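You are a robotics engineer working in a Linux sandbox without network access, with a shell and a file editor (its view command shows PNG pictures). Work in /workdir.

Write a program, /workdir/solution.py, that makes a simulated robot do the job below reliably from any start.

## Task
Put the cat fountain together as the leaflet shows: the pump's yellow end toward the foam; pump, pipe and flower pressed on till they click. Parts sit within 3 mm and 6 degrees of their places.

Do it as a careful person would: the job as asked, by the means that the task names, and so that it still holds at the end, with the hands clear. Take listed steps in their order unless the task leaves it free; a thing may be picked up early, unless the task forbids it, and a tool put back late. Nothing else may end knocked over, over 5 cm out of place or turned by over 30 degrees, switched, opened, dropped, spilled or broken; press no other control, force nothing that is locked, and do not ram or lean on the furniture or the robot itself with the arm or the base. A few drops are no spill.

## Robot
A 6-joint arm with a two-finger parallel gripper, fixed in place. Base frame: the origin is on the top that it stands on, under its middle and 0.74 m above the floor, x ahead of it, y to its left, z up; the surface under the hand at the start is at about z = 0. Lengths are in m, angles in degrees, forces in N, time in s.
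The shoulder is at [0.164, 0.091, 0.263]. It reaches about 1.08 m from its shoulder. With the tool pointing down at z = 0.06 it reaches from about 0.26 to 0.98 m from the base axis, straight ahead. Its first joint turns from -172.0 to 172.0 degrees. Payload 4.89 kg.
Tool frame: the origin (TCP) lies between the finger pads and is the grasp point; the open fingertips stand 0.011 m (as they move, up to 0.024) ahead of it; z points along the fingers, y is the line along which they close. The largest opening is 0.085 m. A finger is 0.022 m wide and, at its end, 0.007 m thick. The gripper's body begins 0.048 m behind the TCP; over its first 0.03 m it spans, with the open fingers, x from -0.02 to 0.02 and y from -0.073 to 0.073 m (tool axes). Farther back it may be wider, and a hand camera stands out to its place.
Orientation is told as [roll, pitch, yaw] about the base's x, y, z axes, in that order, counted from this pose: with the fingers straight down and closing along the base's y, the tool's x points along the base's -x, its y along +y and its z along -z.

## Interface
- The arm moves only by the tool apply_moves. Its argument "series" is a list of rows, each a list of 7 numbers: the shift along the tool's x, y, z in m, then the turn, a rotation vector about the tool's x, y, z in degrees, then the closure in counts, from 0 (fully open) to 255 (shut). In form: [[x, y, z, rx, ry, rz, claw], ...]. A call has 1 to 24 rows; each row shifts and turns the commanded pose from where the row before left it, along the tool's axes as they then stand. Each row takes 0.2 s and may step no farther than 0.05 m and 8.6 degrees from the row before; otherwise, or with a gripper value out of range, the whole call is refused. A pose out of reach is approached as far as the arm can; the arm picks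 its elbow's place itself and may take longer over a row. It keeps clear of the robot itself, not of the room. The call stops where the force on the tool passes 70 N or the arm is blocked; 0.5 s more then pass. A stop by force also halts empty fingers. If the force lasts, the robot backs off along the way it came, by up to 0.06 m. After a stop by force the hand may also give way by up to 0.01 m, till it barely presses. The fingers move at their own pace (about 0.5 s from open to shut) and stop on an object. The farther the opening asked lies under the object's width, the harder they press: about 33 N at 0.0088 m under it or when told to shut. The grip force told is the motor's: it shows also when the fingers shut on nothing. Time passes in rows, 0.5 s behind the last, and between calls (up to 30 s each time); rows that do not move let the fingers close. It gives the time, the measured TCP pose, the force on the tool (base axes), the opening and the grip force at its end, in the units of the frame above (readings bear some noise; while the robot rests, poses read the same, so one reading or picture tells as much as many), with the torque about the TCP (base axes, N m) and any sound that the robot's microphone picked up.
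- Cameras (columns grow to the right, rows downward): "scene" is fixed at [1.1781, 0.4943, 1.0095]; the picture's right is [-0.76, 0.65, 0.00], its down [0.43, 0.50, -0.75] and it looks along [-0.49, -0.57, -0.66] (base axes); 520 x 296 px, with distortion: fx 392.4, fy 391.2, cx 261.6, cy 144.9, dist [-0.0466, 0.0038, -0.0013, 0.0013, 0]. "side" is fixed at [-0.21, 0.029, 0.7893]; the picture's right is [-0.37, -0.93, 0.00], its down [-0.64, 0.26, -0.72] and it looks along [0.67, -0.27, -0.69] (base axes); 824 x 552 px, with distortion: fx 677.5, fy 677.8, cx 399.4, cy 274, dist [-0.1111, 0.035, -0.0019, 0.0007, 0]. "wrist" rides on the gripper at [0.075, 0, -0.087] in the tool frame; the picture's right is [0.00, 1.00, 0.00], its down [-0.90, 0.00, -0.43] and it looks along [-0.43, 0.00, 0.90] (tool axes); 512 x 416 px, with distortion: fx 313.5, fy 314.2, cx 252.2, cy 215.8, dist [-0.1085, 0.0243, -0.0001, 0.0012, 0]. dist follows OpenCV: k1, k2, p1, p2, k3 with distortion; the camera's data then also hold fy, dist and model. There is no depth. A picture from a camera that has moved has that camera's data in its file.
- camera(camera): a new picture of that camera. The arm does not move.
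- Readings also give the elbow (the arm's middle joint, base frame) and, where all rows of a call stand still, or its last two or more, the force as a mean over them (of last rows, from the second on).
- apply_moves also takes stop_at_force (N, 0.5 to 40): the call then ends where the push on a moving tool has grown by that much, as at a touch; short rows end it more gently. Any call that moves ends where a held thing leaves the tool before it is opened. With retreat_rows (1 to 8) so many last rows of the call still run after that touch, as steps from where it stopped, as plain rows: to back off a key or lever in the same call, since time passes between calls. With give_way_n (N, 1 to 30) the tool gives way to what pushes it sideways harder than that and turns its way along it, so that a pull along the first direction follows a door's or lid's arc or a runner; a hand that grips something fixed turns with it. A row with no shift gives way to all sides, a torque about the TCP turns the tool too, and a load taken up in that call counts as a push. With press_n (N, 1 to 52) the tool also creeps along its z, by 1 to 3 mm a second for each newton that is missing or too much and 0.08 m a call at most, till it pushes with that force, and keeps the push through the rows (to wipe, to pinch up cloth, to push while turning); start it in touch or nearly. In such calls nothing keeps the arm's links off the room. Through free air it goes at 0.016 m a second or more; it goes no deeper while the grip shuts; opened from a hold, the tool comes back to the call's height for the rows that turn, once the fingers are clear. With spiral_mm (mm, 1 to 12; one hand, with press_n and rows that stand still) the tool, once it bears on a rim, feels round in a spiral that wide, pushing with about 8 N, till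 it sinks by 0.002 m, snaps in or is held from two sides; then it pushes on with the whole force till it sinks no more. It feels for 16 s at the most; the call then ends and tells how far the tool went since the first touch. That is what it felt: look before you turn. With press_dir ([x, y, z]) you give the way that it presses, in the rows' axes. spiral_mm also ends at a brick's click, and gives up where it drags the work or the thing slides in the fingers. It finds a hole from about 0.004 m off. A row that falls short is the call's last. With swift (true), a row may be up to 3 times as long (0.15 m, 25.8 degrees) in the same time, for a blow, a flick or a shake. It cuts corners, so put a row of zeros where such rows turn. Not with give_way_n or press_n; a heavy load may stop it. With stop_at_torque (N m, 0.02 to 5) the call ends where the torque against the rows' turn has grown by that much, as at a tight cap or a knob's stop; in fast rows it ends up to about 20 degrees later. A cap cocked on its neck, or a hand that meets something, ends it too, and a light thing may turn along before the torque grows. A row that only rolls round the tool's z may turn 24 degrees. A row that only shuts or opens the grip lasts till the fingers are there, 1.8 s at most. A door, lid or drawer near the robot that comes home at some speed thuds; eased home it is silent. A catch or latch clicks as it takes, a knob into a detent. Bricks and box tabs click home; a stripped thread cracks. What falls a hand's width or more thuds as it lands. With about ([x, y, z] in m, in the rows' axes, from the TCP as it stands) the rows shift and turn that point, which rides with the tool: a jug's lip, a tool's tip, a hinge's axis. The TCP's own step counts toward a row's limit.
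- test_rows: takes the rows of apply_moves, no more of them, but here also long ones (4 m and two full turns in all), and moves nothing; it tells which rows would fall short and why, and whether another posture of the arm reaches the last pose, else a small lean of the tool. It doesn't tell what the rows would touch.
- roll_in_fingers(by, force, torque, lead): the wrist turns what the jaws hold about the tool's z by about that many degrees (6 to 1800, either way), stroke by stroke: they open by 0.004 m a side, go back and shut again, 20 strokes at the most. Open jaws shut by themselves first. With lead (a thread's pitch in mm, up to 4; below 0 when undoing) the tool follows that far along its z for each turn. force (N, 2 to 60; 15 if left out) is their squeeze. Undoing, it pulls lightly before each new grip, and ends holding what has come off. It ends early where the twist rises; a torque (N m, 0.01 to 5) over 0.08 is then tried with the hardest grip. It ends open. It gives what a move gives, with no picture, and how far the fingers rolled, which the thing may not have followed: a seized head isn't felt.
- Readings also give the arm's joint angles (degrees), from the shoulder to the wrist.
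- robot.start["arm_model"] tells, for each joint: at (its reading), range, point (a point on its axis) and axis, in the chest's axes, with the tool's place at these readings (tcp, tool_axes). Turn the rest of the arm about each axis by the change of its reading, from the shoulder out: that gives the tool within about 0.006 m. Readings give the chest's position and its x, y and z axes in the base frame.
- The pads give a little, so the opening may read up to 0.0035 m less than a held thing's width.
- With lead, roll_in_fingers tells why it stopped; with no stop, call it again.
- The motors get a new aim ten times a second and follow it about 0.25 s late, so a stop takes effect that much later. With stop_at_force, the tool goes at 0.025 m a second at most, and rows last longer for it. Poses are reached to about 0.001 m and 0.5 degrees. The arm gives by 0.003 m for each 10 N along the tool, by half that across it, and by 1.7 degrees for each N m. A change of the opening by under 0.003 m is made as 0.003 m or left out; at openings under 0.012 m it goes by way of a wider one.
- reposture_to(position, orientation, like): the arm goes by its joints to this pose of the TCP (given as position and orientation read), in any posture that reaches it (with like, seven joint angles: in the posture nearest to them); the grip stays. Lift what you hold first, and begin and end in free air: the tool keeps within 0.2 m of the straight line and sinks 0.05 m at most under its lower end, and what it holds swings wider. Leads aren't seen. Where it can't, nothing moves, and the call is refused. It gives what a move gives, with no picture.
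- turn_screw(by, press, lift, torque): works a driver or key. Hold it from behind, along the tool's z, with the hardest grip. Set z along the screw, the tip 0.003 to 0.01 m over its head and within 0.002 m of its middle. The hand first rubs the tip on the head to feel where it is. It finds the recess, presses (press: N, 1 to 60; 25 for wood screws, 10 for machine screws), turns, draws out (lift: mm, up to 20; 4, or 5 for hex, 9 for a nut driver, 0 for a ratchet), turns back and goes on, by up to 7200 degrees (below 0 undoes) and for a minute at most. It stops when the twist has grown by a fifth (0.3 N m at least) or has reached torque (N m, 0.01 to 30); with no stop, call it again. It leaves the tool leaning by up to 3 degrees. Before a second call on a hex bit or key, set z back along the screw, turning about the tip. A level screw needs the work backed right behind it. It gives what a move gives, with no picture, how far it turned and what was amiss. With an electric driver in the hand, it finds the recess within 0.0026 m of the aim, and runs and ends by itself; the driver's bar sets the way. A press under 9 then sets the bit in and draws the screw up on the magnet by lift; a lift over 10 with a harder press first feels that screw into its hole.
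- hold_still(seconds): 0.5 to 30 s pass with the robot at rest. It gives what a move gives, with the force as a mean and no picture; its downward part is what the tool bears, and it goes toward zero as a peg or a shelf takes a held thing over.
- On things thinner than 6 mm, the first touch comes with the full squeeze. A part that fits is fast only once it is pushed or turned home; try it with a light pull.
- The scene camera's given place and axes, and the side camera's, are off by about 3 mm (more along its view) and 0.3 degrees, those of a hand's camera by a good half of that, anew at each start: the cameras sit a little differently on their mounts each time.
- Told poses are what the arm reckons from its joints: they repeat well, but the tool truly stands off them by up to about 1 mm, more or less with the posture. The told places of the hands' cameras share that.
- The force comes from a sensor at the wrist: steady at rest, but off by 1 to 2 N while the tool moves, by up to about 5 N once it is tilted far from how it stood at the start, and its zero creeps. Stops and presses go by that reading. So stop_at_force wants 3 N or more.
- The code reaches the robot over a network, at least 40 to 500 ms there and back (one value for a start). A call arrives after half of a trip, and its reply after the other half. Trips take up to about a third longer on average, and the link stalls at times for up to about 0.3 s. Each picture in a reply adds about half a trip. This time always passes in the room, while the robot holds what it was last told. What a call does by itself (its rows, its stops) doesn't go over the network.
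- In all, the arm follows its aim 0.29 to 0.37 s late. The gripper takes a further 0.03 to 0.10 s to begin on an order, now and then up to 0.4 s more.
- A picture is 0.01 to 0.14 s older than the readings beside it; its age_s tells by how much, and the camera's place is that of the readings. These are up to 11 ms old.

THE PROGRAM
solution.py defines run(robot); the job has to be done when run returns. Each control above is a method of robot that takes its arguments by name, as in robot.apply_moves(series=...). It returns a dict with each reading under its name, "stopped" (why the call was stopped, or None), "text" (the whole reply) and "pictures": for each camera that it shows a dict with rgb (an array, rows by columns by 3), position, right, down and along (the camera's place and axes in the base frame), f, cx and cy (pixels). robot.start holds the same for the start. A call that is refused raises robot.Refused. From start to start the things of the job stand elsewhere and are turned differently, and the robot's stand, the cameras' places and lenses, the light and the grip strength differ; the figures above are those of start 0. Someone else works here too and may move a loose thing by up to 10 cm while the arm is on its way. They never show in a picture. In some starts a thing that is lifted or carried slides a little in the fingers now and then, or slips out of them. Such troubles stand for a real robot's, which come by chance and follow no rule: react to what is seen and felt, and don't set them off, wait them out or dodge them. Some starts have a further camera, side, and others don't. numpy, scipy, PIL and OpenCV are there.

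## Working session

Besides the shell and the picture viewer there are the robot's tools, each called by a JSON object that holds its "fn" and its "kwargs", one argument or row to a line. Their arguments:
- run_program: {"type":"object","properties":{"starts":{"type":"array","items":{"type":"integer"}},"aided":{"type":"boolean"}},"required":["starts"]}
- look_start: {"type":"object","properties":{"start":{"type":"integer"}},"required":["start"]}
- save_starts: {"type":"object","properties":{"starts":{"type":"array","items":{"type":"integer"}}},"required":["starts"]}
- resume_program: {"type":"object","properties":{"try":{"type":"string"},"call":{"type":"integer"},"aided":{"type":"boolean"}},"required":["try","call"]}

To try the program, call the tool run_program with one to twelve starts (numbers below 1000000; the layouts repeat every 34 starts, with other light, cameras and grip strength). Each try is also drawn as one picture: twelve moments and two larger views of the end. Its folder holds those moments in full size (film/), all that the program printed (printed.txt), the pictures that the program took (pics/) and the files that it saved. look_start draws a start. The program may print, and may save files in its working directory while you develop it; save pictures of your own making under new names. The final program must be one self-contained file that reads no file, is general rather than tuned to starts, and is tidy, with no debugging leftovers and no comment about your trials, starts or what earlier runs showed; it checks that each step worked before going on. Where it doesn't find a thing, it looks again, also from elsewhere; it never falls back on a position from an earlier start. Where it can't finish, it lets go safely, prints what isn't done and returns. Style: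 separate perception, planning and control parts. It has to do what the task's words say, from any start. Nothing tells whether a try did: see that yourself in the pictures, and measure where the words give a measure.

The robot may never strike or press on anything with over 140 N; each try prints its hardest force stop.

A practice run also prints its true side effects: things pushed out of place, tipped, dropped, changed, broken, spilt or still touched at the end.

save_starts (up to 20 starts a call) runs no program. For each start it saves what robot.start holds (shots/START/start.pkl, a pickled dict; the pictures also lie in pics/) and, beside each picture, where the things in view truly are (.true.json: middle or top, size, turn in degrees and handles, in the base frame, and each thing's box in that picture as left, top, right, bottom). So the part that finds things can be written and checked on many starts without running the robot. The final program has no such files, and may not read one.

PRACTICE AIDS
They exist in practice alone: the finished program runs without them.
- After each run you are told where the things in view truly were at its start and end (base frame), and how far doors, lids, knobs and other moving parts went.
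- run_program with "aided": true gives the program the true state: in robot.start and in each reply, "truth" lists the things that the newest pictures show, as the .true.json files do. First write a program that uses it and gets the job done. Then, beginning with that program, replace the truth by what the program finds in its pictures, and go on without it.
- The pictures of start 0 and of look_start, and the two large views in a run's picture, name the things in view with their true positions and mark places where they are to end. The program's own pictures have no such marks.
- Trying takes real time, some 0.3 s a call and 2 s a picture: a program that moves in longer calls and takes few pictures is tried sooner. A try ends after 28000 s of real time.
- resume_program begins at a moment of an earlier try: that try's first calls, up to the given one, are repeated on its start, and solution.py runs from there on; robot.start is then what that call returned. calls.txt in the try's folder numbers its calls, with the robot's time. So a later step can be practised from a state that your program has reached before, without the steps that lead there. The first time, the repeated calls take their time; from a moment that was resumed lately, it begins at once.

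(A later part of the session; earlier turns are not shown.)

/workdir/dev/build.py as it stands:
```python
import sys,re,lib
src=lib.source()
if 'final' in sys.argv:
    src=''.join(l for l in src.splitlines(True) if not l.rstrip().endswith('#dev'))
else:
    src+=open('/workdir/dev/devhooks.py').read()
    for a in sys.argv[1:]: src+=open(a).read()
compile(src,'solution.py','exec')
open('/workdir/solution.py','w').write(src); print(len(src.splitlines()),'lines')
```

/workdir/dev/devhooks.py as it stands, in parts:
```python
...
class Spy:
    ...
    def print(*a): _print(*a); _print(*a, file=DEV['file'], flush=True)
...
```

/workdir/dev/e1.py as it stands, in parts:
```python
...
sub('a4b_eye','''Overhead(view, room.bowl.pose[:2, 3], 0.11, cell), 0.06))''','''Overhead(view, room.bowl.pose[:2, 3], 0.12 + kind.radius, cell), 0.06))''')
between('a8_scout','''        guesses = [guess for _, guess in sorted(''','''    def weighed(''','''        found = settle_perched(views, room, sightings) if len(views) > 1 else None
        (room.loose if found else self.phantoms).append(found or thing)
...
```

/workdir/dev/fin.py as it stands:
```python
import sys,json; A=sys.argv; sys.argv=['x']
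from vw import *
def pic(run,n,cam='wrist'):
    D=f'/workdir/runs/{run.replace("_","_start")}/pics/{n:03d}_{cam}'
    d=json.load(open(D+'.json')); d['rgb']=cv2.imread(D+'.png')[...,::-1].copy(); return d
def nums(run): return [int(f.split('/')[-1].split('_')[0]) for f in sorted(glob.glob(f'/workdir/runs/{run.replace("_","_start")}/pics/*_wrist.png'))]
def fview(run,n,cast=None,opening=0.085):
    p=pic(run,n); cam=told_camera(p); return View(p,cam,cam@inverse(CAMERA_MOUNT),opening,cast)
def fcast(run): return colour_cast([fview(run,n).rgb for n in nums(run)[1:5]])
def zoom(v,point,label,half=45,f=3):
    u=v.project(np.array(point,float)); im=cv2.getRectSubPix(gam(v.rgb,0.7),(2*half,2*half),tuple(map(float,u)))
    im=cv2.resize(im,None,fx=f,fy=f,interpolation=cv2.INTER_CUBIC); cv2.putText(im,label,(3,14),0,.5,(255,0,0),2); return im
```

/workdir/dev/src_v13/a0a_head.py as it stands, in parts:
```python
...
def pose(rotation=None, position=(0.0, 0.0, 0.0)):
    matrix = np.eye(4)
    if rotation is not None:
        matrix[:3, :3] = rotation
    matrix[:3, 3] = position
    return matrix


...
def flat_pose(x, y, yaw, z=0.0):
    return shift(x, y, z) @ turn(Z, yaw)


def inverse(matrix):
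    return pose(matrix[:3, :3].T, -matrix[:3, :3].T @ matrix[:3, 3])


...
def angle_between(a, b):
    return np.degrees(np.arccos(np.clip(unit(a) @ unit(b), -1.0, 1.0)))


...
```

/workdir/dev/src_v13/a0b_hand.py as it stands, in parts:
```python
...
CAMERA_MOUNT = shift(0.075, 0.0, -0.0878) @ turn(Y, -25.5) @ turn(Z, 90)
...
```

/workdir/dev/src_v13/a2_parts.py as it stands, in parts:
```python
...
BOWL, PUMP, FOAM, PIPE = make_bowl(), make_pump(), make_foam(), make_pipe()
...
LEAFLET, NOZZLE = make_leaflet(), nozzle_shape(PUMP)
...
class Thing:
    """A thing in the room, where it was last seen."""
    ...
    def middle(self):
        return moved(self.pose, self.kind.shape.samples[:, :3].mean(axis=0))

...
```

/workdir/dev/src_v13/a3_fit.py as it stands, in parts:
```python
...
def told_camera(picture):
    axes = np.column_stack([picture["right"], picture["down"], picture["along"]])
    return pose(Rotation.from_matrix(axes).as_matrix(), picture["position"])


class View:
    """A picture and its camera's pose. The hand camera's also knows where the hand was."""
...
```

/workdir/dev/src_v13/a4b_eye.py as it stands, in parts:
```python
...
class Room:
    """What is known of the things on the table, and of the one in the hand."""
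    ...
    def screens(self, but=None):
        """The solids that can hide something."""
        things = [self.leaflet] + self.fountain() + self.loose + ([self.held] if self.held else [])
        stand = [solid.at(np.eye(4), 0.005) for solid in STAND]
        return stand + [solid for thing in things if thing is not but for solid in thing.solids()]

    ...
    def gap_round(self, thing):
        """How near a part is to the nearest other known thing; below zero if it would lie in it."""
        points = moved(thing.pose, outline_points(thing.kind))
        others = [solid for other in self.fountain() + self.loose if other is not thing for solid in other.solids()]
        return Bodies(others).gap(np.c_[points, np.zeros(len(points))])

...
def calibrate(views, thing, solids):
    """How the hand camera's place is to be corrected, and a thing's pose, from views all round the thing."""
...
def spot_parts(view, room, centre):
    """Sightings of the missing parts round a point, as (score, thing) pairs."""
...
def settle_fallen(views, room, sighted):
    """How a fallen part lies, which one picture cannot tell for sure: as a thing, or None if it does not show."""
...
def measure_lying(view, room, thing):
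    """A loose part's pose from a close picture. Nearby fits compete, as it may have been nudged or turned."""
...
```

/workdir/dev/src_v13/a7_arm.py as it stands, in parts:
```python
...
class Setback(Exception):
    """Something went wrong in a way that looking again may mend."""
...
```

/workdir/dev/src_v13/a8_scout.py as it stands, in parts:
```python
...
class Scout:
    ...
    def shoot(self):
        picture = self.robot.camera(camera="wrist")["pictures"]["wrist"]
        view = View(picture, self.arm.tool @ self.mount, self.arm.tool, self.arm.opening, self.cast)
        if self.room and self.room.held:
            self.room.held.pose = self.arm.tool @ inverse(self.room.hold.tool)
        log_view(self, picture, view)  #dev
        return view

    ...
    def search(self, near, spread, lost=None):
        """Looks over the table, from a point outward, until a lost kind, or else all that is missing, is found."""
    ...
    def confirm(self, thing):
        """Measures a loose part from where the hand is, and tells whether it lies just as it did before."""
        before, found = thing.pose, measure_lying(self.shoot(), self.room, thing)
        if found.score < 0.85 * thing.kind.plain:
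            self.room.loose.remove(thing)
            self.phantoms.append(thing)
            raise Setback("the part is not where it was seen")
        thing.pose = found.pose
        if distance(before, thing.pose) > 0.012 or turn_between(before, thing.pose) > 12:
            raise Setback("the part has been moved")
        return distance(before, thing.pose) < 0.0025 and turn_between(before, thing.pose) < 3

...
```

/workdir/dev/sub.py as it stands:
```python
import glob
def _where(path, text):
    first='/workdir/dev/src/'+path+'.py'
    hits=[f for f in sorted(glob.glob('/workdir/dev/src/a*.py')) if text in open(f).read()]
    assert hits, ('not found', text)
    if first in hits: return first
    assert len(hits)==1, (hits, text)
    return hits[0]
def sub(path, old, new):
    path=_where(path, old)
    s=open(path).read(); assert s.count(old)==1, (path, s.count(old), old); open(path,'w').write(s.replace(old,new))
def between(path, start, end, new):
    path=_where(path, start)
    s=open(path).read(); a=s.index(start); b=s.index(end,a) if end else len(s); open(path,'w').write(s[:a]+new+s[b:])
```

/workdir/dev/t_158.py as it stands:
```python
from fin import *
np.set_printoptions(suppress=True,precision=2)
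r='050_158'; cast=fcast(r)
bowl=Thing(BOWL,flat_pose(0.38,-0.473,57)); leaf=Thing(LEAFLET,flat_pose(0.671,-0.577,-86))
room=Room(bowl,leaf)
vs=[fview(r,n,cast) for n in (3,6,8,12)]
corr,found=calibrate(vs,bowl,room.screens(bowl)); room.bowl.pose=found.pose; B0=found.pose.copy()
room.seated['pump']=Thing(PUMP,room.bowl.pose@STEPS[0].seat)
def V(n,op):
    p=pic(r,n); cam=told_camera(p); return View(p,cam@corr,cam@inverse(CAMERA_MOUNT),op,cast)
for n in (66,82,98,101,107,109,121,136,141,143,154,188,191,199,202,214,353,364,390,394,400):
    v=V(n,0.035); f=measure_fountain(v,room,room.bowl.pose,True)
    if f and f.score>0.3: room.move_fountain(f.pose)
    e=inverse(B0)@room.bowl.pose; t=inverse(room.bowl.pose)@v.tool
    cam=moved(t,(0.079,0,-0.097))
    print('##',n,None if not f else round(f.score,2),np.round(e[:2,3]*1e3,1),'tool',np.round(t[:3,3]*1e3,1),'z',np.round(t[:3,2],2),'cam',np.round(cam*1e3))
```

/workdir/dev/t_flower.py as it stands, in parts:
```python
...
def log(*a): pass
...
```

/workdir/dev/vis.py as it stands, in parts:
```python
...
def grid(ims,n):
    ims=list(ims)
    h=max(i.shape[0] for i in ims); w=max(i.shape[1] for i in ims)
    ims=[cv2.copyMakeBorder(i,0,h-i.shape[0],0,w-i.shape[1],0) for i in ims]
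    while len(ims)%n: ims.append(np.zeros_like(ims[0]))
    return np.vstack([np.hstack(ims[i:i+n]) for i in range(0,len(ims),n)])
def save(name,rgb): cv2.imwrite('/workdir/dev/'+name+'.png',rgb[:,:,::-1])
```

```bash
cd /workdir/dev; python3 - <<'E'
import glob,re,numpy as np,collections
S=collections.defaultdict(list)
for f in sorted(glob.glob('/workdir/runs/0[234]*/log.txt')):
    L=open(f).read().replace('np.float64','').splitlines()
    last=[]
    for l in L:
        m=re.search(r'lying (foam|pump|flower|filter|carbon filter|pipe) \(?([\d.]+)',l)
        if m: last.append((m[1],float(m[2])))
        if ' gripped ' in l and last:
            S[last[-1][0]].append((last[-1][1],f.split('/')[-2][:13])); last=[]
for k,v in S.items():
    v.sort(); a=np.array([x for x,_ in v]); print(k,len(v),np.percentile(a,[0,2,5,10,50]).round(2),v[:7])
E
grep -n "plain\b" src/a2_parts.py | head; grep -n "tumbles" src/a2_parts.py; grep -n "def recognise" -A12 src/*.py
```

```text
pump 128 [0.27 0.32 0.4  0.48 0.58] [(0.27, '023_start69'), (0.29, '031_start87'), (0.3, '031_start87'), (0.33, '028_start77'), (0.35, '031_start90'), (0.38, '020_start42'), (0.39, '028_start77')]
foam 103 [0.55 0.6  0.65 0.67 0.78] [(0.55, '023_start71'), (0.59, '038_start126'), (0.6, '022_start58'), (0.61, '020_start58'), (0.63, '034_start105'), (0.65, '027_start83'), (0.65, '034_start105')]
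pipe 121 [0.34 0.39 0.41 0.46 0.57] [(0.34, '025_start68'), (0.37, '023_start68'), (0.39, '033_start94'), (0.4, '023_start62'), (0.4, '043_start65'), (0.41, '022_start60'), (0.41, '031_start89')]
filter 191 [0.61 0.67 0.7  0.75 0.83] [(0.61, '031_start89'), (0.64, '031_start88'), (0.64, '043_start55'), (0.66, '023_start71'), (0.67, '032_start91'), (0.67, '043_start55'), (0.67, '043_start55')]
flower 88 [0.31 0.47 0.55 0.57 0.7 ] [(0.31, '020_start53'), (0.31, '035_start116'), (0.52, '020_start52'), (0.55, '020_start54'), (0.55, '023_start69'), (0.55, '043_start65'), (0.56, '038_start121')]
45:    plain: float = 0.35                          # the score from which it counts as seen
134:    return Kind("pump", shape, 360, holds, tumbles=tumbles, entry=0.008, knob=0.04, plain=0.27)
177:    return Kind("pipe", shape, 15, holds, [lying, np.eye(4)], entry=0.008, fair_cost=3.6, knob=0.0745, plain=0.22)
192:    return Kind("holder", shape, 180, holds, entry=0.064, pushes=(4.0,), plain=0.45)
247:                entry=0.009, knob=0.027, plain=0.3)
39:    tumbles: list = field(default_factory=list)  # further rest poses, which it may take if it falls
49:        rests = [twin for rest in self.rests + self.tumbles for twin in variants(self, rest)]
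127:    tumbles = [shift(z=height) @ turn(axis, angle) @ shift(z=-0.016)
129:    holds += [hold for rest, width, yaw in zip(tumbles, (0.048, 0.048, 0.036, 0.036), (90, 90, 0, 0))
133:    tumbles += [shift(z=height) @ turn(axis, angle) @ shift(z=-0.016) for axis, angle, height in on_nozzle]
134:    return Kind("pump", shape, 360, holds, tumbles=tumbles, entry=0.008, knob=0.04, plain=0.27)
154:    tumbles = [shift(z=height) @ turn(axis, angle) @ shift(z=-0.014)
156:    holds += [hold for rest, width, yaw in zip(tumbles, (0.036, 0.036, 0.018, 0.018), (0, 0, 90, 90))
159:    return Kind("foam", foam_shape(), 180, holds, tumbles=tumbles, entry=0.008, pushes=(3.5,), soft=True)
213:    return Kind("filter", shape, 180, holds, tumbles=[flipped, on_end, on_side], entry=0.018)
246:    return Kind("flower", shape, 60, holds, tumbles=[flipped, leaning] + on_edge,
src/a4a_find.py:47:def recognise(view, kind, guess, solids, slide=0.005, twist=6.0, reach=12.0):
src/a4a_find.py-48-    """The pose of a part that lies on the table near the guess. The score also counts its plainness."""
src/a4a_find.py-49-    middle, rolls = Thing(kind, guess).middle(), kind is FLOWER and abs(guess[2, 2]) < 0.5
src/a4a_find.py-50-    pivot = flat_pose(*middle[:2], heading(guess[:2, 2]), middle[2])
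src/a4a_find.py-51-    sigma = (slide, slide, 0.0004, 8.0 if rolls else 0.2, 0.2, twist)
src/a4a_find.py-52-    where, score = refit(view, kind.shape, guess, sigma, solids, pivot, reach, 1.5 if kind.shape.turned else 1.0)
src/a4a_find.py-53-    return Found(where, score * plainness(view, kind.shape, where, solids))
src/a4a_find.py-54-
src/a4a_find.py-55-
src/a4a_find.py-56-class Overhead:
src/a4a_find.py-57-    """A picture redrawn on level planes as if seen from above, to slide the shapes over."""
src/a4a_find.py-58-
src/a4a_find.py-59-    DIRECTIONS, UNSEEN = 8, 0.3
```

```bash
cd /workdir/dev; python3 - <<'E'
from sub import *
sub('a8_scout', '''        before, found = thing.pose, measure_lying(self.shoot(), self.room, thing)
        if found.score < 0.85 * thing.kind.plain:
            self.room.loose.remove(thing)
''', '''        room, kind = self.room, thing.kind
        before, found = thing.pose, measure_lying(self.shoot(), room, thing)
        if found.score < 1.5 * kind.plain and kind.tumbles and room.fallen and kind not in room.fallen:
            room.loose.remove(thing)
            room.fallen.add(kind)
            raise Setback("the part may have been knocked over by one that fell")
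        if found.score < 0.85 * kind.plain:
            room.loose.remove(thing)
''')
E
cat > t_158c.py <<'E'
exec(open('t_158.py').read().split('for n in (66')[0])
thing=Thing(FOAM,flat_pose(0.485,-0.31,140)); room.loose=[thing]
for n in (84,86,89):
    f=measure_lying(V(n,0.054),room,thing); thing.pose=f.pose; print('##',n,round(f.score,2),np.round(f.pose[:3,3],3))
room.loose=[]; room.fallen={PUMP,FOAM}
for n in (43,84):
    s=[(round(float(a),2),round(angle_between(t.pose[:3,2],Z)),np.round(t.middle()*1e3)) for a,t in spot_parts(V(n,0.054),room,np.array([0.5,-0.33,0])) if t.kind is FOAM]
    print('## spot',n,sorted(s,key=lambda x:-x[0])[:3])
views=[V(n,0.054) for n in (43,46,84)]
t=settle_fallen(views,room,thing); print('## settled',round(angle_between(t.pose[:3,2],Z)),np.round(t.middle()*1e3),t.perched, measure_lying(V(89,0.054),room,t).score)
E
python3 t_158c.py 2>&1 | grep '##\|Error\|fallen'
```

```text
## 84 0.47 [ 0.5  -0.34 -0.  ]
## 86 0.44 [ 0.5  -0.34 -0.  ]
## 89 0.45 [ 0.5  -0.34 -0.  ]
## spot 43 [(0.79, 90, array([ 500., -339.,    9.])), (0.79, 90, array([ 500., -339.,    9.])), (0.76, 90, array([ 500., -340.,    9.]))]
## spot 84 [(0.87, 90, array([ 500., -340.,    9.])), (0.87, 90, array([ 500., -340.,    9.])), (0.85, 90, array([ 500., -340.,    9.]))]
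[0] fallen foam [(0.86, 90), (0.48, 0), (0.47, 90), (0.44, 90)] None askew 0.89 1.33 4.02
## settled 90 [ 500. -340.    9.] False 0.8695700736783631
```

```bash
cd /workdir/dev; python3 build.py final; awk 'length>120' ../solution.py | wc -l; cp -r src src_v14; diff -r src_v13 src_v14; free -m | head -2
```

```text
2401 lines
0
diff -r src_v13/a8_scout.py src_v14/a8_scout.py
158,160c158,165
<         before, found = thing.pose, measure_lying(self.shoot(), self.room, thing)
<         if found.score < 0.85 * thing.kind.plain:
<             self.room.loose.remove(thing)
---
>         room, kind = self.room, thing.kind
>         before, found = thing.pose, measure_lying(self.shoot(), room, thing)
>         if found.score < 1.5 * kind.plain and kind.tumbles and room.fallen and kind not in room.fallen:
>             room.loose.remove(thing)
>             room.fallen.add(kind)
>             raise Setback("the part may have been knocked over by one that fell")
>         if found.score < 0.85 * kind.plain:
>             room.loose.remove(thing)
               total        used        free      shared  buff/cache   available
Mem:            3984         350        3454          13         431        3634
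```

{"fn": "run_program", "kwargs": {
  "starts": [158,164,165,166,167,168,169,170,171,172,173]
}}

```text
start 158: the program ran to its end; ended at 375 s after 225 calls; force stops 0; side effects: none; picture: runs/051_start158/film.png
truly, at the start (base frame, m): fountain bowl middle [0.38, -0.473, 0.035], turned 57.0 degrees; foam strainer middle [0.485, -0.31, 0.014], turned 140.0 degrees; filter holder middle [0.364, -0.709, 0.015], turned 5.0 degrees; carbon filter middle [0.464, -0.921, 0.008], turned -28.0 degrees; carbon filter middle [0.509, -0.745, 0.008], turned -173.0 degrees; drinking dish middle [0.266, -0.193, 0.017], turned -155.0 degrees; fountain pump middle [0.504, -0.233, 0.02], turned -133.0 degrees; riser pipe middle [0.174, -0.867, 0.011], turned 32.0 degrees; flower spout middle [0.307, -0.907, 0.014], turned 92.0 degrees; ribbed drying mat middle [0.42, 0.03, 0.003], turned -89.0 degrees
truly, at the end (base frame, m): fountain bowl middle [0.38, -0.473, 0.035], turned 57.0 degrees; foam strainer middle [0.403, -0.44, 0.02], turned 57.0 degrees; filter holder middle [0.381, -0.474, 0.063], turned 57.0 degrees; carbon filter middle [0.351, -0.52, 0.06], turned -123.0 degrees; carbon filter middle [0.411, -0.427, 0.06], turned -123.0 degrees; drinking dish middle [0.38, -0.473, 0.081], turned -123.0 degrees; fountain pump middle [0.38, -0.473, 0.026], turned 57.0 degrees; riser pipe middle [0.38, -0.473, 0.076], turned 174.0 degrees; flower spout middle [0.38, -0.473, 0.118], turned 117.0 degrees; leaflet middle [0.671, -0.577, 0.133], turned -86.0 degrees
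The fountain is put together.

start 164: the program ran to its end; ended at 399 s after 223 calls; force stops 0; side effects: none; picture: runs/051_start164/film.png
truly, at the start (base frame, m): fountain bowl middle [0.565, -0.218, 0.035], turned 93.0 degrees; foam strainer middle [0.956, -0.46, 0.014], turned 71.0 degrees; filter holder middle [0.294, -0.272, 0.015], turned -156.0 degrees; carbon filter middle [0.516, -0.414, 0.008], turned -140.0 degrees; carbon filter middle [0.26, -0.474, 0.008], turned 65.0 degrees; drinking dish middle [0.808, -0.387, 0.017], turned 80.0 degrees; fountain pump middle [0.717, -0.149, 0.02], turned -6.0 degrees; riser pipe middle [0.108, -0.321, 0.038], turned 153.0 degrees; flower spout middle [0.106, -0.395, 0.014], turned -119.0 degrees; long oak board middle [-0.02, -0.37, 0.008], turned 179.0 degrees; leaflet middle [0.494, -0.636, 0.133], turned -179.0 degrees
truly, at the end (base frame, m): fountain bowl middle [0.565, -0.218, 0.035], turned 93.0 degrees; foam strainer middle [0.564, -0.179, 0.02], turned 93.0 degrees; filter holder middle [0.565, -0.218, 0.063], turned -87.0 degrees; carbon filter middle [0.563, -0.162, 0.06], turned -87.0 degrees; carbon filter middle [0.569, -0.273, 0.06], turned 93.0 degrees; drinking dish middle [0.566, -0.218, 0.081], turned 93.0 degrees; fountain pump middle [0.565, -0.218, 0.026], turned 93.0 degrees; riser pipe middle [0.565, -0.218, 0.076], turned -144.0 degrees; flower spout middle [0.565, -0.218, 0.118], turned -87.0 degrees
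The fountain is put together.

start 165: the program ran to its end; ended at 493 s after 258 calls; force stops 0; side effects: none; picture: runs/051_start165/film.png
truly, at the start (base frame, m): fountain bowl middle [0.282, -0.31, 0.035], turned -93.0 degrees; foam strainer middle [0.591, 0.042, 0.014], turned 89.0 degrees; filter holder middle [0.198, -0.563, 0.015], turned -68.0 degrees; carbon filter middle [0.457, -0.381, 0.008], turned -105.0 degrees; carbon filter middle [0.408, -0.611, 0.008], turned 43.0 degrees; drinking dish middle [0.312, -0.058, 0.017], turned 147.0 degrees; fountain pump middle [0.577, -0.018, 0.02], turned 9.0 degrees; riser pipe middle [0.216, -0.711, 0.038], turned -66.0 degrees; flower spout middle [0.444, -0.492, 0.014], turned 98.0 degrees; leaflet middle [0.654, -0.317, 0.133], turned -81.0 degrees
truly, at the end (base frame, m): fountain bowl middle [0.282, -0.309, 0.035], turned -93.0 degrees; foam strainer middle [0.28, -0.349, 0.02], turned 87.0 degrees; filter holder middle [0.283, -0.31, 0.063], turned -93.0 degrees; carbon filter middle [0.28, -0.364, 0.06], turned -93.0 degrees; carbon filter middle [0.286, -0.255, 0.06], turned 86.0 degrees; drinking dish middle [0.282, -0.309, 0.081], turned 87.0 degrees; fountain pump middle [0.282, -0.309, 0.026], turned -93.0 degrees; riser pipe middle [0.282, -0.309, 0.076], turned -86.0 degrees; flower spout middle [0.282, -0.309, 0.118], turned 86.0 degrees; leaflet middle [0.654, -0.317, 0.133], turned -81.0 degrees
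pump: the part has been moved
pipe: the part has slipped on the way
then: the part has left the fingers
second filter: the part has slipped on the way
then: the part has left the fingers
The fountain is put together.

start 166: the program ran to its end; ended at 358 s after 215 calls; force stops 0; side effects: none; picture: runs/051_start166/film.png
truly, at the start (base frame, m): fountain bowl middle [0.554, -0.161, 0.035], turned 171.0 degrees; foam strainer middle [0.883, -0.555, 0.014], turned 138.0 degrees; filter holder middle [0.213, -0.294, 0.015], turned 171.0 degrees; carbon filter middle [0.363, -0.461, 0.008], turned 160.0 degrees; carbon filter middle [0.2, -0.421, 0.008], turned 90.0 degrees; drinking dish middle [0.739, -0.424, 0.017], turned -86.0 degrees; fountain pump middle [0.886, -0.452, 0.02], turned -129.0 degrees; riser pipe middle [0.376, -0.121, 0.011], turned -164.0 degrees; flower spout middle [0.234, -0.515, 0.014], turned 107.0 degrees
truly, at the end (base frame, m): fountain bowl middle [0.553, -0.162, 0.035], turned 171.0 degrees; foam strainer middle [0.514, -0.156, 0.02], turned 171.0 degrees; filter holder middle [0.553, -0.162, 0.063], turned 171.0 degrees; carbon filter middle [0.499, -0.154, 0.06], turned 171.0 degrees; carbon filter middle [0.607, -0.172, 0.06], turned 171.0 degrees; drinking dish middle [0.553, -0.162, 0.081], turned 171.0 degrees; fountain pump middle [0.553, -0.162, 0.026], turned 171.0 degrees; riser pipe middle [0.553, -0.162, 0.076], turned 89.0 degrees; flower spout middle [0.553, -0.162, 0.118], turned 171.0 degrees
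The fountain is put together.

start 167: the program ran to its end; ended at 361 s after 214 calls; force stops 0; side effects: none; picture: runs/051_start167/film.png
truly, at the start (base frame, m): fountain bowl middle [0.484, 0.225, 0.035], turned -143.0 degrees; foam strainer middle [0.662, 0.015, 0.014], turned 69.0 degrees; filter holder middle [0.346, -0.001, 0.015], turned 113.0 degrees; carbon filter middle [0.581, -0.025, 0.008], turned -149.0 degrees; carbon filter middle [0.496, -0.119, 0.008], turned -112.0 degrees; drinking dish middle [0.723, 0.379, 0.017], turned -19.0 degrees; fountain pump middle [0.619, 0.058, 0.02], turned -54.0 degrees; riser pipe middle [0.204, -0.118, 0.011], turned 25.0 degrees; flower spout middle [0.297, -0.231, 0.014], turned 133.0 degrees
truly, at the end (base frame, m): fountain bowl middle [0.524, 0.134, 0.035], turned -145.0 degrees; foam strainer middle [0.492, 0.111, 0.02], turned 35.0 degrees; filter holder middle [0.525, 0.134, 0.063], turned 35.0 degrees; carbon filter middle [0.479, 0.102, 0.06], turned -145.0 degrees; carbon filter middle [0.569, 0.166, 0.06], turned -145.0 degrees; drinking dish middle [0.525, 0.134, 0.081], turned -145.0 degrees; fountain pump middle [0.524, 0.134, 0.026], turned -145.0 degrees; riser pipe middle [0.524, 0.134, 0.076], turned -146.0 degrees; flower spout middle [0.524, 0.134, 0.118], turned -144.0 degrees; leaflet middle [0.804, -0.093, 0.133], turned -138.0 degrees
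bowl: the bowl is not where it seemed to be
The fountain is put together.

start 168: the program ran to its end; ended at 452 s after 229 calls; force stops 0; side effects: none; picture: runs/051_start168/film.png
truly, at the start (base frame, m): fountain bowl middle [0.248, -0.45, 0.035], turned 14.0 degrees; foam strainer middle [0.459, -0.356, 0.014], turned -102.0 degrees; filter holder middle [0.102, -0.682, 0.015], turned 138.0 degrees; carbon filter middle [0.417, -0.592, 0.008], turned -91.0 degrees; carbon filter middle [0.364, -0.681, 0.008], turned -45.0 degrees; drinking dish middle [0.26, -0.181, 0.017], turned -90.0 degrees; fountain pump middle [0.449, -0.491, 0.02], turned 1.0 degrees; riser pipe middle [0.31, -0.783, 0.011], turned -13.0 degrees; flower spout middle [0.399, -0.852, 0.014], turned 82.0 degrees
truly, at the end (base frame, m): fountain bowl middle [0.248, -0.45, 0.035], turned 14.0 degrees; foam strainer middle [0.287, -0.44, 0.02], turned -166.0 degrees; filter holder middle [0.248, -0.45, 0.063], turned -166.0 degrees; carbon filter middle [0.301, -0.437, 0.06], turned -166.0 degrees; carbon filter middle [0.195, -0.463, 0.06], turned 14.0 degrees; drinking dish middle [0.247, -0.45, 0.081], turned -166.0 degrees; fountain pump middle [0.248, -0.45, 0.026], turned 14.0 degrees; riser pipe middle [0.248, -0.45, 0.076], turned -134.0 degrees; flower spout middle [0.248, -0.45, 0.118], turned 74.0 degrees
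The fountain is put together.

start 169: the program ran to its end; ended at 700 s after 337 calls; force stops 0; side effects: none; picture: runs/051_start169/film.png
truly, at the start (base frame, m): fountain bowl middle [0.553, -0.234, 0.035], turned -105.0 degrees; foam strainer middle [0.736, -0.156, 0.014], turned -92.0 degrees; filter holder middle [0.27, -0.212, 0.015], turned 162.0 degrees; carbon filter middle [0.318, -0.419, 0.008], turned 124.0 degrees; carbon filter middle [0.439, -0.482, 0.008], turned 153.0 degrees; drinking dish middle [0.799, -0.437, 0.017], turned 0.0 degrees; fountain pump middle [0.568, -0.41, 0.02], turned 150.0 degrees; riser pipe middle [0.133, -0.35, 0.011], turned 179.0 degrees; flower spout middle [0.137, -0.539, 0.014], turned 161.0 degrees; leaflet middle [0.467, -0.669, 0.133], turned -179.0 degrees
truly, at the end (base frame, m): fountain bowl middle [0.554, -0.234, 0.035], turned -105.0 degrees; foam strainer middle [0.543, -0.272, 0.02], turned -106.0 degrees; filter holder middle [0.554, -0.234, 0.063], turned -105.0 degrees; carbon filter middle [0.569, -0.182, 0.06], turned -105.0 degrees; carbon filter middle [0.539, -0.288, 0.06], turned -105.0 degrees; drinking dish middle [0.553, -0.235, 0.081], turned 75.0 degrees; fountain pump middle [0.554, -0.234, 0.026], turned -105.0 degrees; riser pipe middle [0.554, -0.234, 0.076], turned 157.0 degrees; flower spout middle [0.554, -0.234, 0.118], turned -105.0 degrees
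second filter: the part has slipped on the way
then: the part has left the fingers
flower: the part has slipped on the way
then: the part has left the fingers
The fountain is put together.

start 170: the program ran to its end; ended at 463 s after 228 calls; force stops 0; side effects: none; picture: runs/051_start170/film.png
truly, at the start (base frame, m): fountain bowl middle [0.598, -0.195, 0.035], turned -23.0 degrees; foam strainer middle [0.566, -0.484, 0.014], turned 164.0 degrees; filter holder middle [0.344, -0.193, 0.015], turned 66.0 degrees; carbon filter middle [0.44, -0.413, 0.008], turned 12.0 degrees; carbon filter middle [0.319, -0.41, 0.008], turned -5.0 degrees; drinking dish middle [0.76, -0.412, 0.017], turned 168.0 degrees; fountain pump middle [0.837, -0.198, 0.02], turned 106.0 degrees; riser pipe middle [0.126, -0.236, 0.011], turned -27.0 degrees; flower spout middle [0.204, -0.45, 0.014], turned -48.0 degrees
truly, at the end (base frame, m): fountain bowl middle [0.598, -0.195, 0.035], turned -23.0 degrees; foam strainer middle [0.635, -0.211, 0.02], turned 157.0 degrees; filter holder middle [0.599, -0.196, 0.063], turned 158.0 degrees; carbon filter middle [0.65, -0.217, 0.06], turned -22.0 degrees; carbon filter middle [0.549, -0.175, 0.06], turned -22.0 degrees; drinking dish middle [0.598, -0.195, 0.081], turned 157.0 degrees; fountain pump middle [0.598, -0.195, 0.026], turned -23.0 degrees; riser pipe middle [0.598, -0.195, 0.076], turned 174.0 degrees; flower spout middle [0.598, -0.195, 0.118], turned 38.0 degrees
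The fountain is put together.

start 171: the program ran to its end; ended at 1554 s after 391 calls; force stops 0; side effects: none; picture: runs/051_start171/film.png
truly, at the start (base frame, m): fountain bowl middle [0.437, -0.507, 0.035], turned 178.0 degrees; foam strainer middle [0.413, -0.164, 0.014], turned -80.0 degrees; filter holder middle [0.101, -0.661, 0.015], turned -91.0 degrees; carbon filter middle [0.534, -0.888, 0.008], turned -140.0 degrees; carbon filter middle [0.353, -0.677, 0.008], turned -141.0 degrees; drinking dish middle [0.238, -0.309, 0.017], turned -170.0 degrees; fountain pump middle [0.408, -0.349, 0.02], turned 42.0 degrees; riser pipe middle [0.281, -0.882, 0.011], turned 133.0 degrees; flower spout middle [0.247, -0.782, 0.014], turned -85.0 degrees; leaflet middle [0.662, -0.535, 0.133], turned -91.0 degrees
truly, at the end (base frame, m): fountain bowl middle [0.437, -0.507, 0.035], turned 178.0 degrees; foam strainer middle [0.413, -0.164, 0.014], turned -80.0 degrees; filter holder middle [0.101, -0.661, 0.015], turned -91.0 degrees; carbon filter middle [0.534, -0.888, 0.008], turned -140.0 degrees; carbon filter middle [0.353, -0.677, 0.008], turned -141.0 degrees; drinking dish middle [0.238, -0.309, 0.017], turned -170.0 degrees; fountain pump middle [0.426, -0.386, 0.018], turned 71.0 degrees; riser pipe middle [0.281, -0.882, 0.011], turned 133.0 degrees; flower spout middle [0.247, -0.782, 0.014], turned -85.0 degrees; leaflet middle [0.662, -0.535, 0.133], turned -91.0 degrees
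pump: the part has slipped on the way
then: the part has left the fingers
pump: the fingers did not close on the part
pump: there is no way to take the part there
pump: there is no way to take the part there
pump: there is no way to take the part there
pump: there is no way to take the part there
pump: there is no way to take the part there
pump: there is no way to take the part there
pump: there is no way to take the part there
pump: there is no way to take the part there
pump: there is no way to take the part there
pump: there is no way to take the part there
Stopped: gave up on the pump
Not done: pump, foam, pipe, filter holder, first filter, second filter, dish, flower

start 172: the program ran to its end; ended at 399 s after 203 calls; force stops 0; side effects: none; picture: runs/051_start172/film.png
truly, at the start (base frame, m): fountain bowl middle [0.36, -0.399, 0.035], turned 10.0 degrees; foam strainer middle [0.45, -0.007, 0.014], turned 66.0 degrees; filter holder middle [0.152, -0.649, 0.015], turned 46.0 degrees; carbon filter middle [0.32, -0.602, 0.008], turned -172.0 degrees; carbon filter middle [0.497, -0.63, 0.008], turned 4.0 degrees; drinking dish middle [0.418, -0.169, 0.017], turned 163.0 degrees; fountain pump middle [0.161, -0.327, 0.02], turned -63.0 degrees; riser pipe middle [0.351, -0.728, 0.011], turned 25.0 degrees; flower spout middle [0.458, -0.758, 0.014], turned 130.0 degrees
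truly, at the end (base frame, m): fountain bowl middle [0.36, -0.399, 0.035], turned 10.0 degrees; foam strainer middle [0.399, -0.393, 0.02], turned 10.0 degrees; filter holder middle [0.359, -0.399, 0.063], turned 10.0 degrees; carbon filter middle [0.414, -0.39, 0.06], turned -170.0 degrees; carbon filter middle [0.305, -0.408, 0.06], turned 10.0 degrees; drinking dish middle [0.359, -0.399, 0.081], turned -170.0 degrees; fountain pump middle [0.36, -0.399, 0.026], turned 10.0 degrees; riser pipe middle [0.36, -0.399, 0.076], turned 176.0 degrees; flower spout middle [0.36, -0.399, 0.118], turned 130.0 degrees; leaflet middle [0.649, -0.503, 0.133], turned -95.0 degrees
flower: the part has been moved
The fountain is put together.

start 173: the program ran to its end; ended at 496 s after 239 calls; force stops 0; side effects: none; picture: runs/051_start173/film.png
truly, at the start (base frame, m): fountain bowl middle [0.519, -0.172, 0.035], turned -86.0 degrees; foam strainer middle [0.937, -0.117, 0.014], turned 71.0 degrees; filter holder middle [0.277, -0.268, 0.015], turned 171.0 degrees; carbon filter middle [0.378, -0.43, 0.008], turned 172.0 degrees; carbon filter middle [0.549, -0.396, 0.008], turned 116.0 degrees; drinking dish middle [0.722, -0.39, 0.017], turned 86.0 degrees; fountain pump middle [0.834, -0.216, 0.02], turned -132.0 degrees; riser pipe middle [0.291, -0.082, 0.011], turned 55.0 degrees; flower spout middle [0.229, -0.48, 0.014], turned -79.0 degrees
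truly, at the end (base frame, m): fountain bowl middle [0.519, -0.172, 0.035], turned -86.0 degrees; foam strainer middle [0.522, -0.212, 0.02], turned 94.0 degrees; filter holder middle [0.52, -0.172, 0.063], turned -86.0 degrees; carbon filter middle [0.516, -0.117, 0.06], turned -86.0 degrees; carbon filter middle [0.524, -0.227, 0.06], turned 94.0 degrees; drinking dish middle [0.52, -0.172, 0.081], turned 94.0 degrees; fountain pump middle [0.519, -0.172, 0.026], turned -86.0 degrees; flower spout middle [0.519, -0.172, 0.118], turned -26.0 degrees
foam: the part has slipped on the way
then: the part has left the fingers
dish: the part has slipped on the way
then: the part has left the fingers
The fountain is put together.
```

```bash
cd /workdir/dev; python3 - <<'E'
from fin import *
r='051_171'
ns=nums(r); print(len(ns))
out=[]
for n in ns:
    p=pic(r,n); t=told_camera(p)@inverse(CAMERA_MOUNT)
    out.append(f"{n}:{t[0,3]:.2f},{t[1,3]:.2f},{t[2,3]:.2f}")
print(' '.join(out[:75]))
E
```

```text
183
0:0.25,-0.46,0.26 3:0.46,-0.49,0.20 6:0.39,-0.54,0.14 9:0.41,-0.49,0.29 11:0.41,-0.51,0.12 14:0.37,-0.48,0.34 17:0.20,-0.45,0.32 20:0.12,-0.83,0.34 23:0.47,-0.20,0.32 26:0.57,-0.68,0.34 29:0.41,-0.35,0.15 31:0.41,-0.35,0.08 37:0.41,-0.35,0.11 42:0.38,-0.35,0.20 45:0.37,-0.38,0.12 49:0.48,-0.38,0.12 52:0.45,-0.40,0.13 55:0.43,-0.39,0.15 57:0.43,-0.39,0.08 66:0.38,-0.36,0.12 68:0.45,-0.40,0.13 71:0.47,-0.35,0.12 74:0.48,-0.34,0.18 76:0.47,-0.35,0.12 80:0.37,-0.38,0.12 82:0.45,-0.39,0.13 85:0.43,-0.38,0.20 87:0.37,-0.38,0.12 91:0.47,-0.35,0.12 93:0.45,-0.39,0.13 96:0.43,-0.38,0.20 98:0.37,-0.38,0.12 102:0.47,-0.35,0.12 104:0.45,-0.39,0.13 107:0.43,-0.38,0.20 109:0.47,-0.53,0.20 112:0.37,-0.38,0.13 115:0.47,-0.35,0.13 118:0.45,-0.40,0.14 120:0.43,-0.39,0.20 123:0.47,-0.53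,0.20 125:0.55,-0.44,0.20 127:0.43,-0.48,0.20 130:0.58,-0.31,0.20 132:0.39,-0.52,0.20 135:0.20,-0.32,0.18 137:0.58,-0.51,0.20 140:0.50,-0.55,0.20 142:0.51,-0.12,0.20 145:0.46,-0.51,0.20 147:0.13,-0.54,0.18 150:0.58,-0.40,0.20 152:0.57,-0.64,0.20 154:0.41,-0.45,0.20 157:0.32,-0.14,0.19 159:0.25,-0.83,0.20 161:0.58,-0.56,0.20 164:0.34,-0.44,0.20 166:0.44,-0.29,0.13 169:0.39,-0.38,0.12 171:0.46,-0.33,0.14 174:0.43,-0.36,0.20 176:0.47,-0.48,0.20 178:0.51,-0.20,0.20 180:0.43,-0.53,0.20 183:0.55,-0.48,0.20 185:0.39,-0.49,0.20 187:0.58,-0.47,0.20 190:0.12,-0.46,0.19 192:0.48,-0.56,0.20 194:0.58,-0.55,0.20 196:0.46,-0.47,0.20 199:0.17,-0.58,0.18 201:0.53,-0.12,0.19 203:0.58,-0.39,0.20
```

View /workdir/runs/051_start171/film.png

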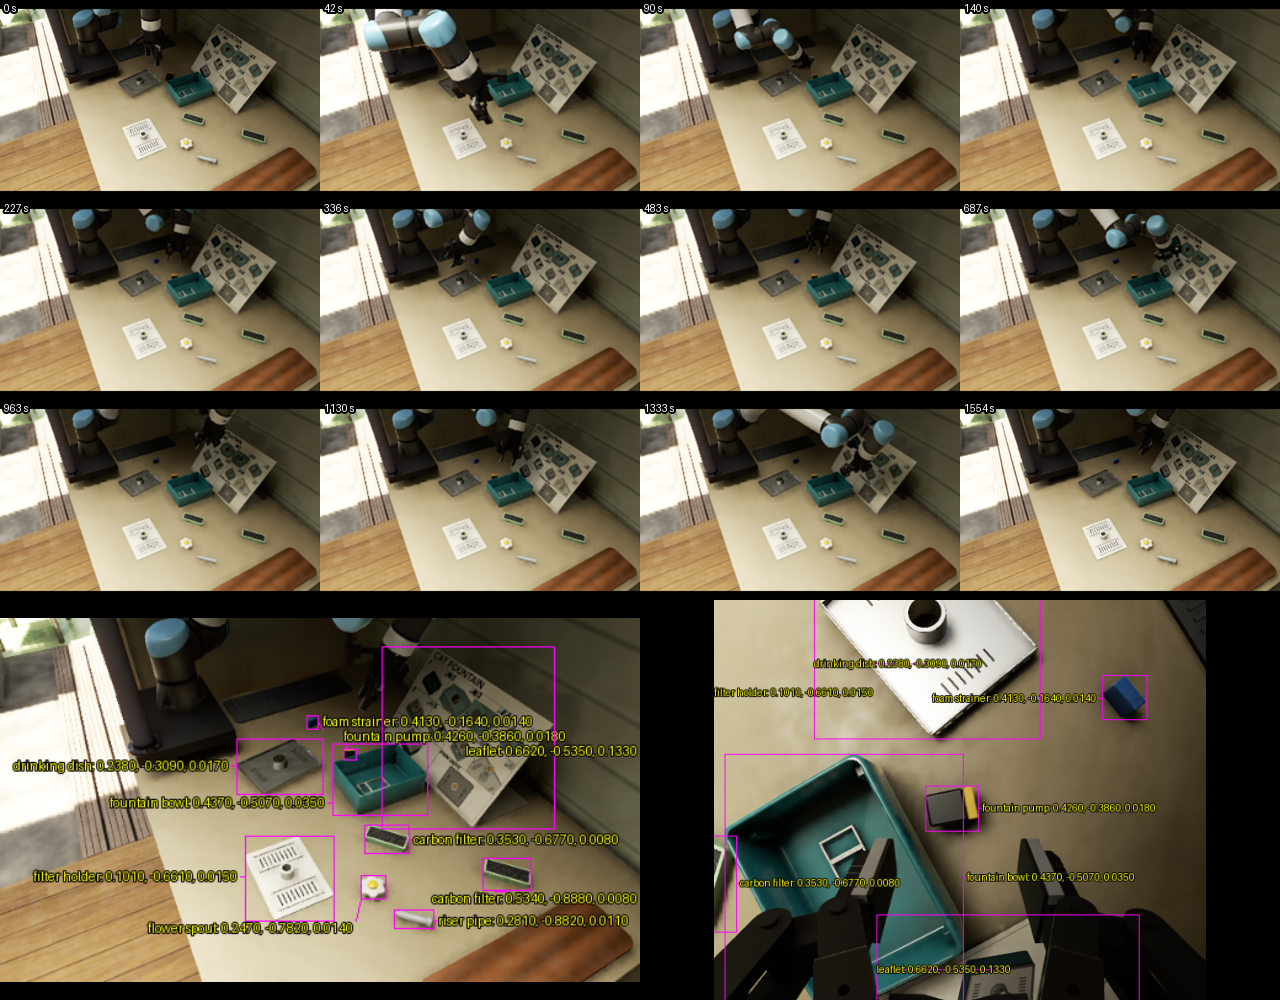

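```bash
cd /workdir/dev; python3 - <<'E'
from fin import *
r='051_171'
ims=[]
for n in [42,45,49,52,55,57,66,68]:
    p=pic(r,n); im=gam(p['rgb'],0.7)[80:400,96:416].copy(); im=cv2.resize(im,(440,440)); cv2.putText(im,str(n),(5,20),0,.7,(255,0,0),2); ims.append(im)
save('a',grid(ims,4))
E
sed -n 78,135p src/a2_parts.py | grep -v '#dev$'
cat > t_171.py <<'E'
from fin import *
import time
np.set_printoptions(suppress=True,precision=2)
r='051_171'; cast=fcast(r)
bowl=Thing(BOWL,flat_pose(0.437,-0.507,178)); leaf=Thing(LEAFLET,flat_pose(0.662,-0.535,-91))
room=Room(bowl,leaf)
vs=[fview(r,n,cast) for n in (3,6,9,11)]
corr,found=calibrate(vs,bowl,room.screens(bowl)); room.bowl.pose=found.pose
def V(n,op):
    p=pic(r,n); cam=told_camera(p); return View(p,cam@corr,cam@inverse(CAMERA_MOUNT),op,cast)
room.fallen={PUMP}
for ns in ((45,49,52),(66,68,71)):
    t=settle_fallen([V(n,0.05) for n in ns],room,Thing(PUMP,flat_pose(0.426,-0.386,70)))
    print('##',ns,np.round(t.middle()*1e3),np.round(t.pose[:3,:3].T.ravel(),2),t.perched,'gap',room.gap_round(t))
import pickle; pickle.dump((room.bowl.pose,t.pose),open('p171.pkl','wb'))
print('## tool57',np.round(V(57,0.05).tool,3).tolist())
E
python3 t_171.py 2>&1 | grep '##\|Error\|fallen'
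```

```text
def variants(kind, where):
    """All poses in which a kind fills the same space as in this one."""
    return [where @ turn(Z, yaw) for yaw in np.arange(0, 360, kind.period)]


def nearest_variant(kind, where, near):
    return min(variants(kind, where), key=lambda variant: turn_between(variant, near))


def outline_points(kind):
    """Points all over a part, to keep it clear of the room."""
    points = kind.shape.samples[:, :3]
    return points[np.unique(np.rint(points / 0.012), axis=0, return_index=True)[1]]


def make_bowl():
    shape = Shape(0.003)
    shape.prism(rounded_rectangle(-0.0982, 0.0982, -0.0731, 0.0731, 0.0085), 0.004, 0.068,
                foot=0.3, radius=0.002, ends_teal=True)
    shape.prism(rounded_rectangle(-0.0985, 0.0985, -0.0725, 0.0725, 0.0085)[::-1], 0.067, 0.068,
                foot=0.0, radius=0.002, weight=0.3)
    shape.spacing = 0.002
    shape.prism(rounded_rectangle(-0.0273, 0.052, -0.0215, 0.0215), 0.006, 0.0139)
    shape.mark(rounded_rectangle(-0.0247, 0.0247, -0.0187, 0.0187), 0.0139)
    shape.mark(rounded_rectangle(0.0297, 0.0491, -0.0187, 0.0187), 0.0139)
    shape.solids.append(Solid.box((-0.1, -0.075, 0.0), (0.1, 0.075, 0.006)))
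    for side in (-1, 1):
        shape.solids.append(Solid.box((-0.1, side * 0.071, 0.0), (0.1, side * 0.075, 0.07)))
        shape.solids.append(Solid.box((side * 0.096, -0.075, 0.0), (side * 0.1, 0.075, 0.07)))
        shape.solids.append(Solid.box((-0.0273, side * 0.019, 0.0), (0.052, side * 0.0215, 0.014)))
    shape.paint(TEAL, ((-0.07, -0.04, 0.07), (-0.04, 0.04), [0.006]), ((-0.07, 0.0, 0.07), (-0.073, 0.073), [0.068]))
    return Kind("bowl", shape, 360)


def make_pump():
    shape = Shape(0.0015)
    shape.block((-0.024, -0.018, 0.0), (0.0145, 0.018, 0.032), 0.0023, tone=DARKER)
    shape.block((0.0145, -0.018, 0.0), (0.024, 0.018, 0.032), 0.002)
    shape.cylinder(0.0055, 0.032, 0.04, ends=(0, 1), weight=0.4)
    shape.paint(DARK, ((-0.002, 0.002), (-0.002, 0.002), [0.037]), up=SIDES[:4])
    for sign, colour, face in ((-1, DARK, 0.0), (1, YELLOW, 0.032)):
        shape.paint(DARK, ((-0.018, -0.006, 0.008), (-0.012, 0.012), [face]), up=[sign * Z])
        shape.paint(YELLOW, ([0.0195], (-0.011, 0.0, 0.011), [face]), up=[sign * Z])
        shape.paint(DARK, ((-0.018, -0.006, 0.008), [sign * 0.018], (0.006, 0.026)), up=[sign * Y])
        shape.paint(YELLOW, ([0.0195], [sign * 0.018], (0.007, 0.016, 0.025)), up=[sign * Y])
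        shape.paint(colour, ([sign * 0.024], (-0.011, 0.011), (0.007, 0.025)), up=[sign * X])
    holds = pinches(0, 0, 0.013, 0.036, (0, 180)) + pinches(0, 0, 0.013, 0.048, (90, 270), cost=0.3)
    tumbles = [shift(z=height) @ turn(axis, angle) @ shift(z=-0.016)
               for axis, height in ((X, 0.018), (Y, 0.024)) for angle in (-90, 90)]
    holds += [hold for rest, width, yaw in zip(tumbles, (0.048, 0.048, 0.036, 0.036), (90, 90, 0, 0))
              for hold in pinches(0, 0, 0.008, width, (yaw, yaw + 180), 2.0, rest, SLANTS)]
    holds += fingertip_holds(0.016, 0.036, 0) + fingertip_holds(0.016, 0.048, 90)
    on_nozzle = ((X, 180, 0.024), (X, 151, 0.022), (X, -151, 0.022), (Y, 159, 0.0228), (Y, -159, 0.0228))
    tumbles += [shift(z=height) @ turn(axis, angle) @ shift(z=-0.016) for axis, angle, height in on_nozzle]
    return Kind("pump", shape, 360, holds, tumbles=tumbles, entry=0.008, knob=0.04, plain=0.27)

[0] fallen pump [(0.51, 90), (0.45, 0), (0.43, 180), (0.43, 151), (0.42, 180), (0.39, 151), (0.38, 151)] None askew 0.51 0.4 1.53
## (45, 49, 52) [ 428. -380.   18.] [ 0.33  0.94  0.   -0.   -0.    1.    0.94 -0.33 -0.  ] False gap 0.02222285777559241
[0] fallen pump [(0.51, 90), (0.41, 180), (0.4, 0), (0.39, 0), (0.34, 151), (0.33, 151), (0.31, 151)] None askew 0.52 0.54 1.9
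## (66, 68, 71) [ 425. -380.   18.] [ 0.32  0.95  0.    0.   -0.    1.    0.95 -0.32 -0.  ] False gap 0.02283506206728414
## tool57 [[0.322, 0.947, -0.001, 0.426], [0.947, -0.322, 0.003, -0.386], [0.003, -0.002, -1.0, 0.076], [0.0, 0.0, 0.0, 1.0]]
```

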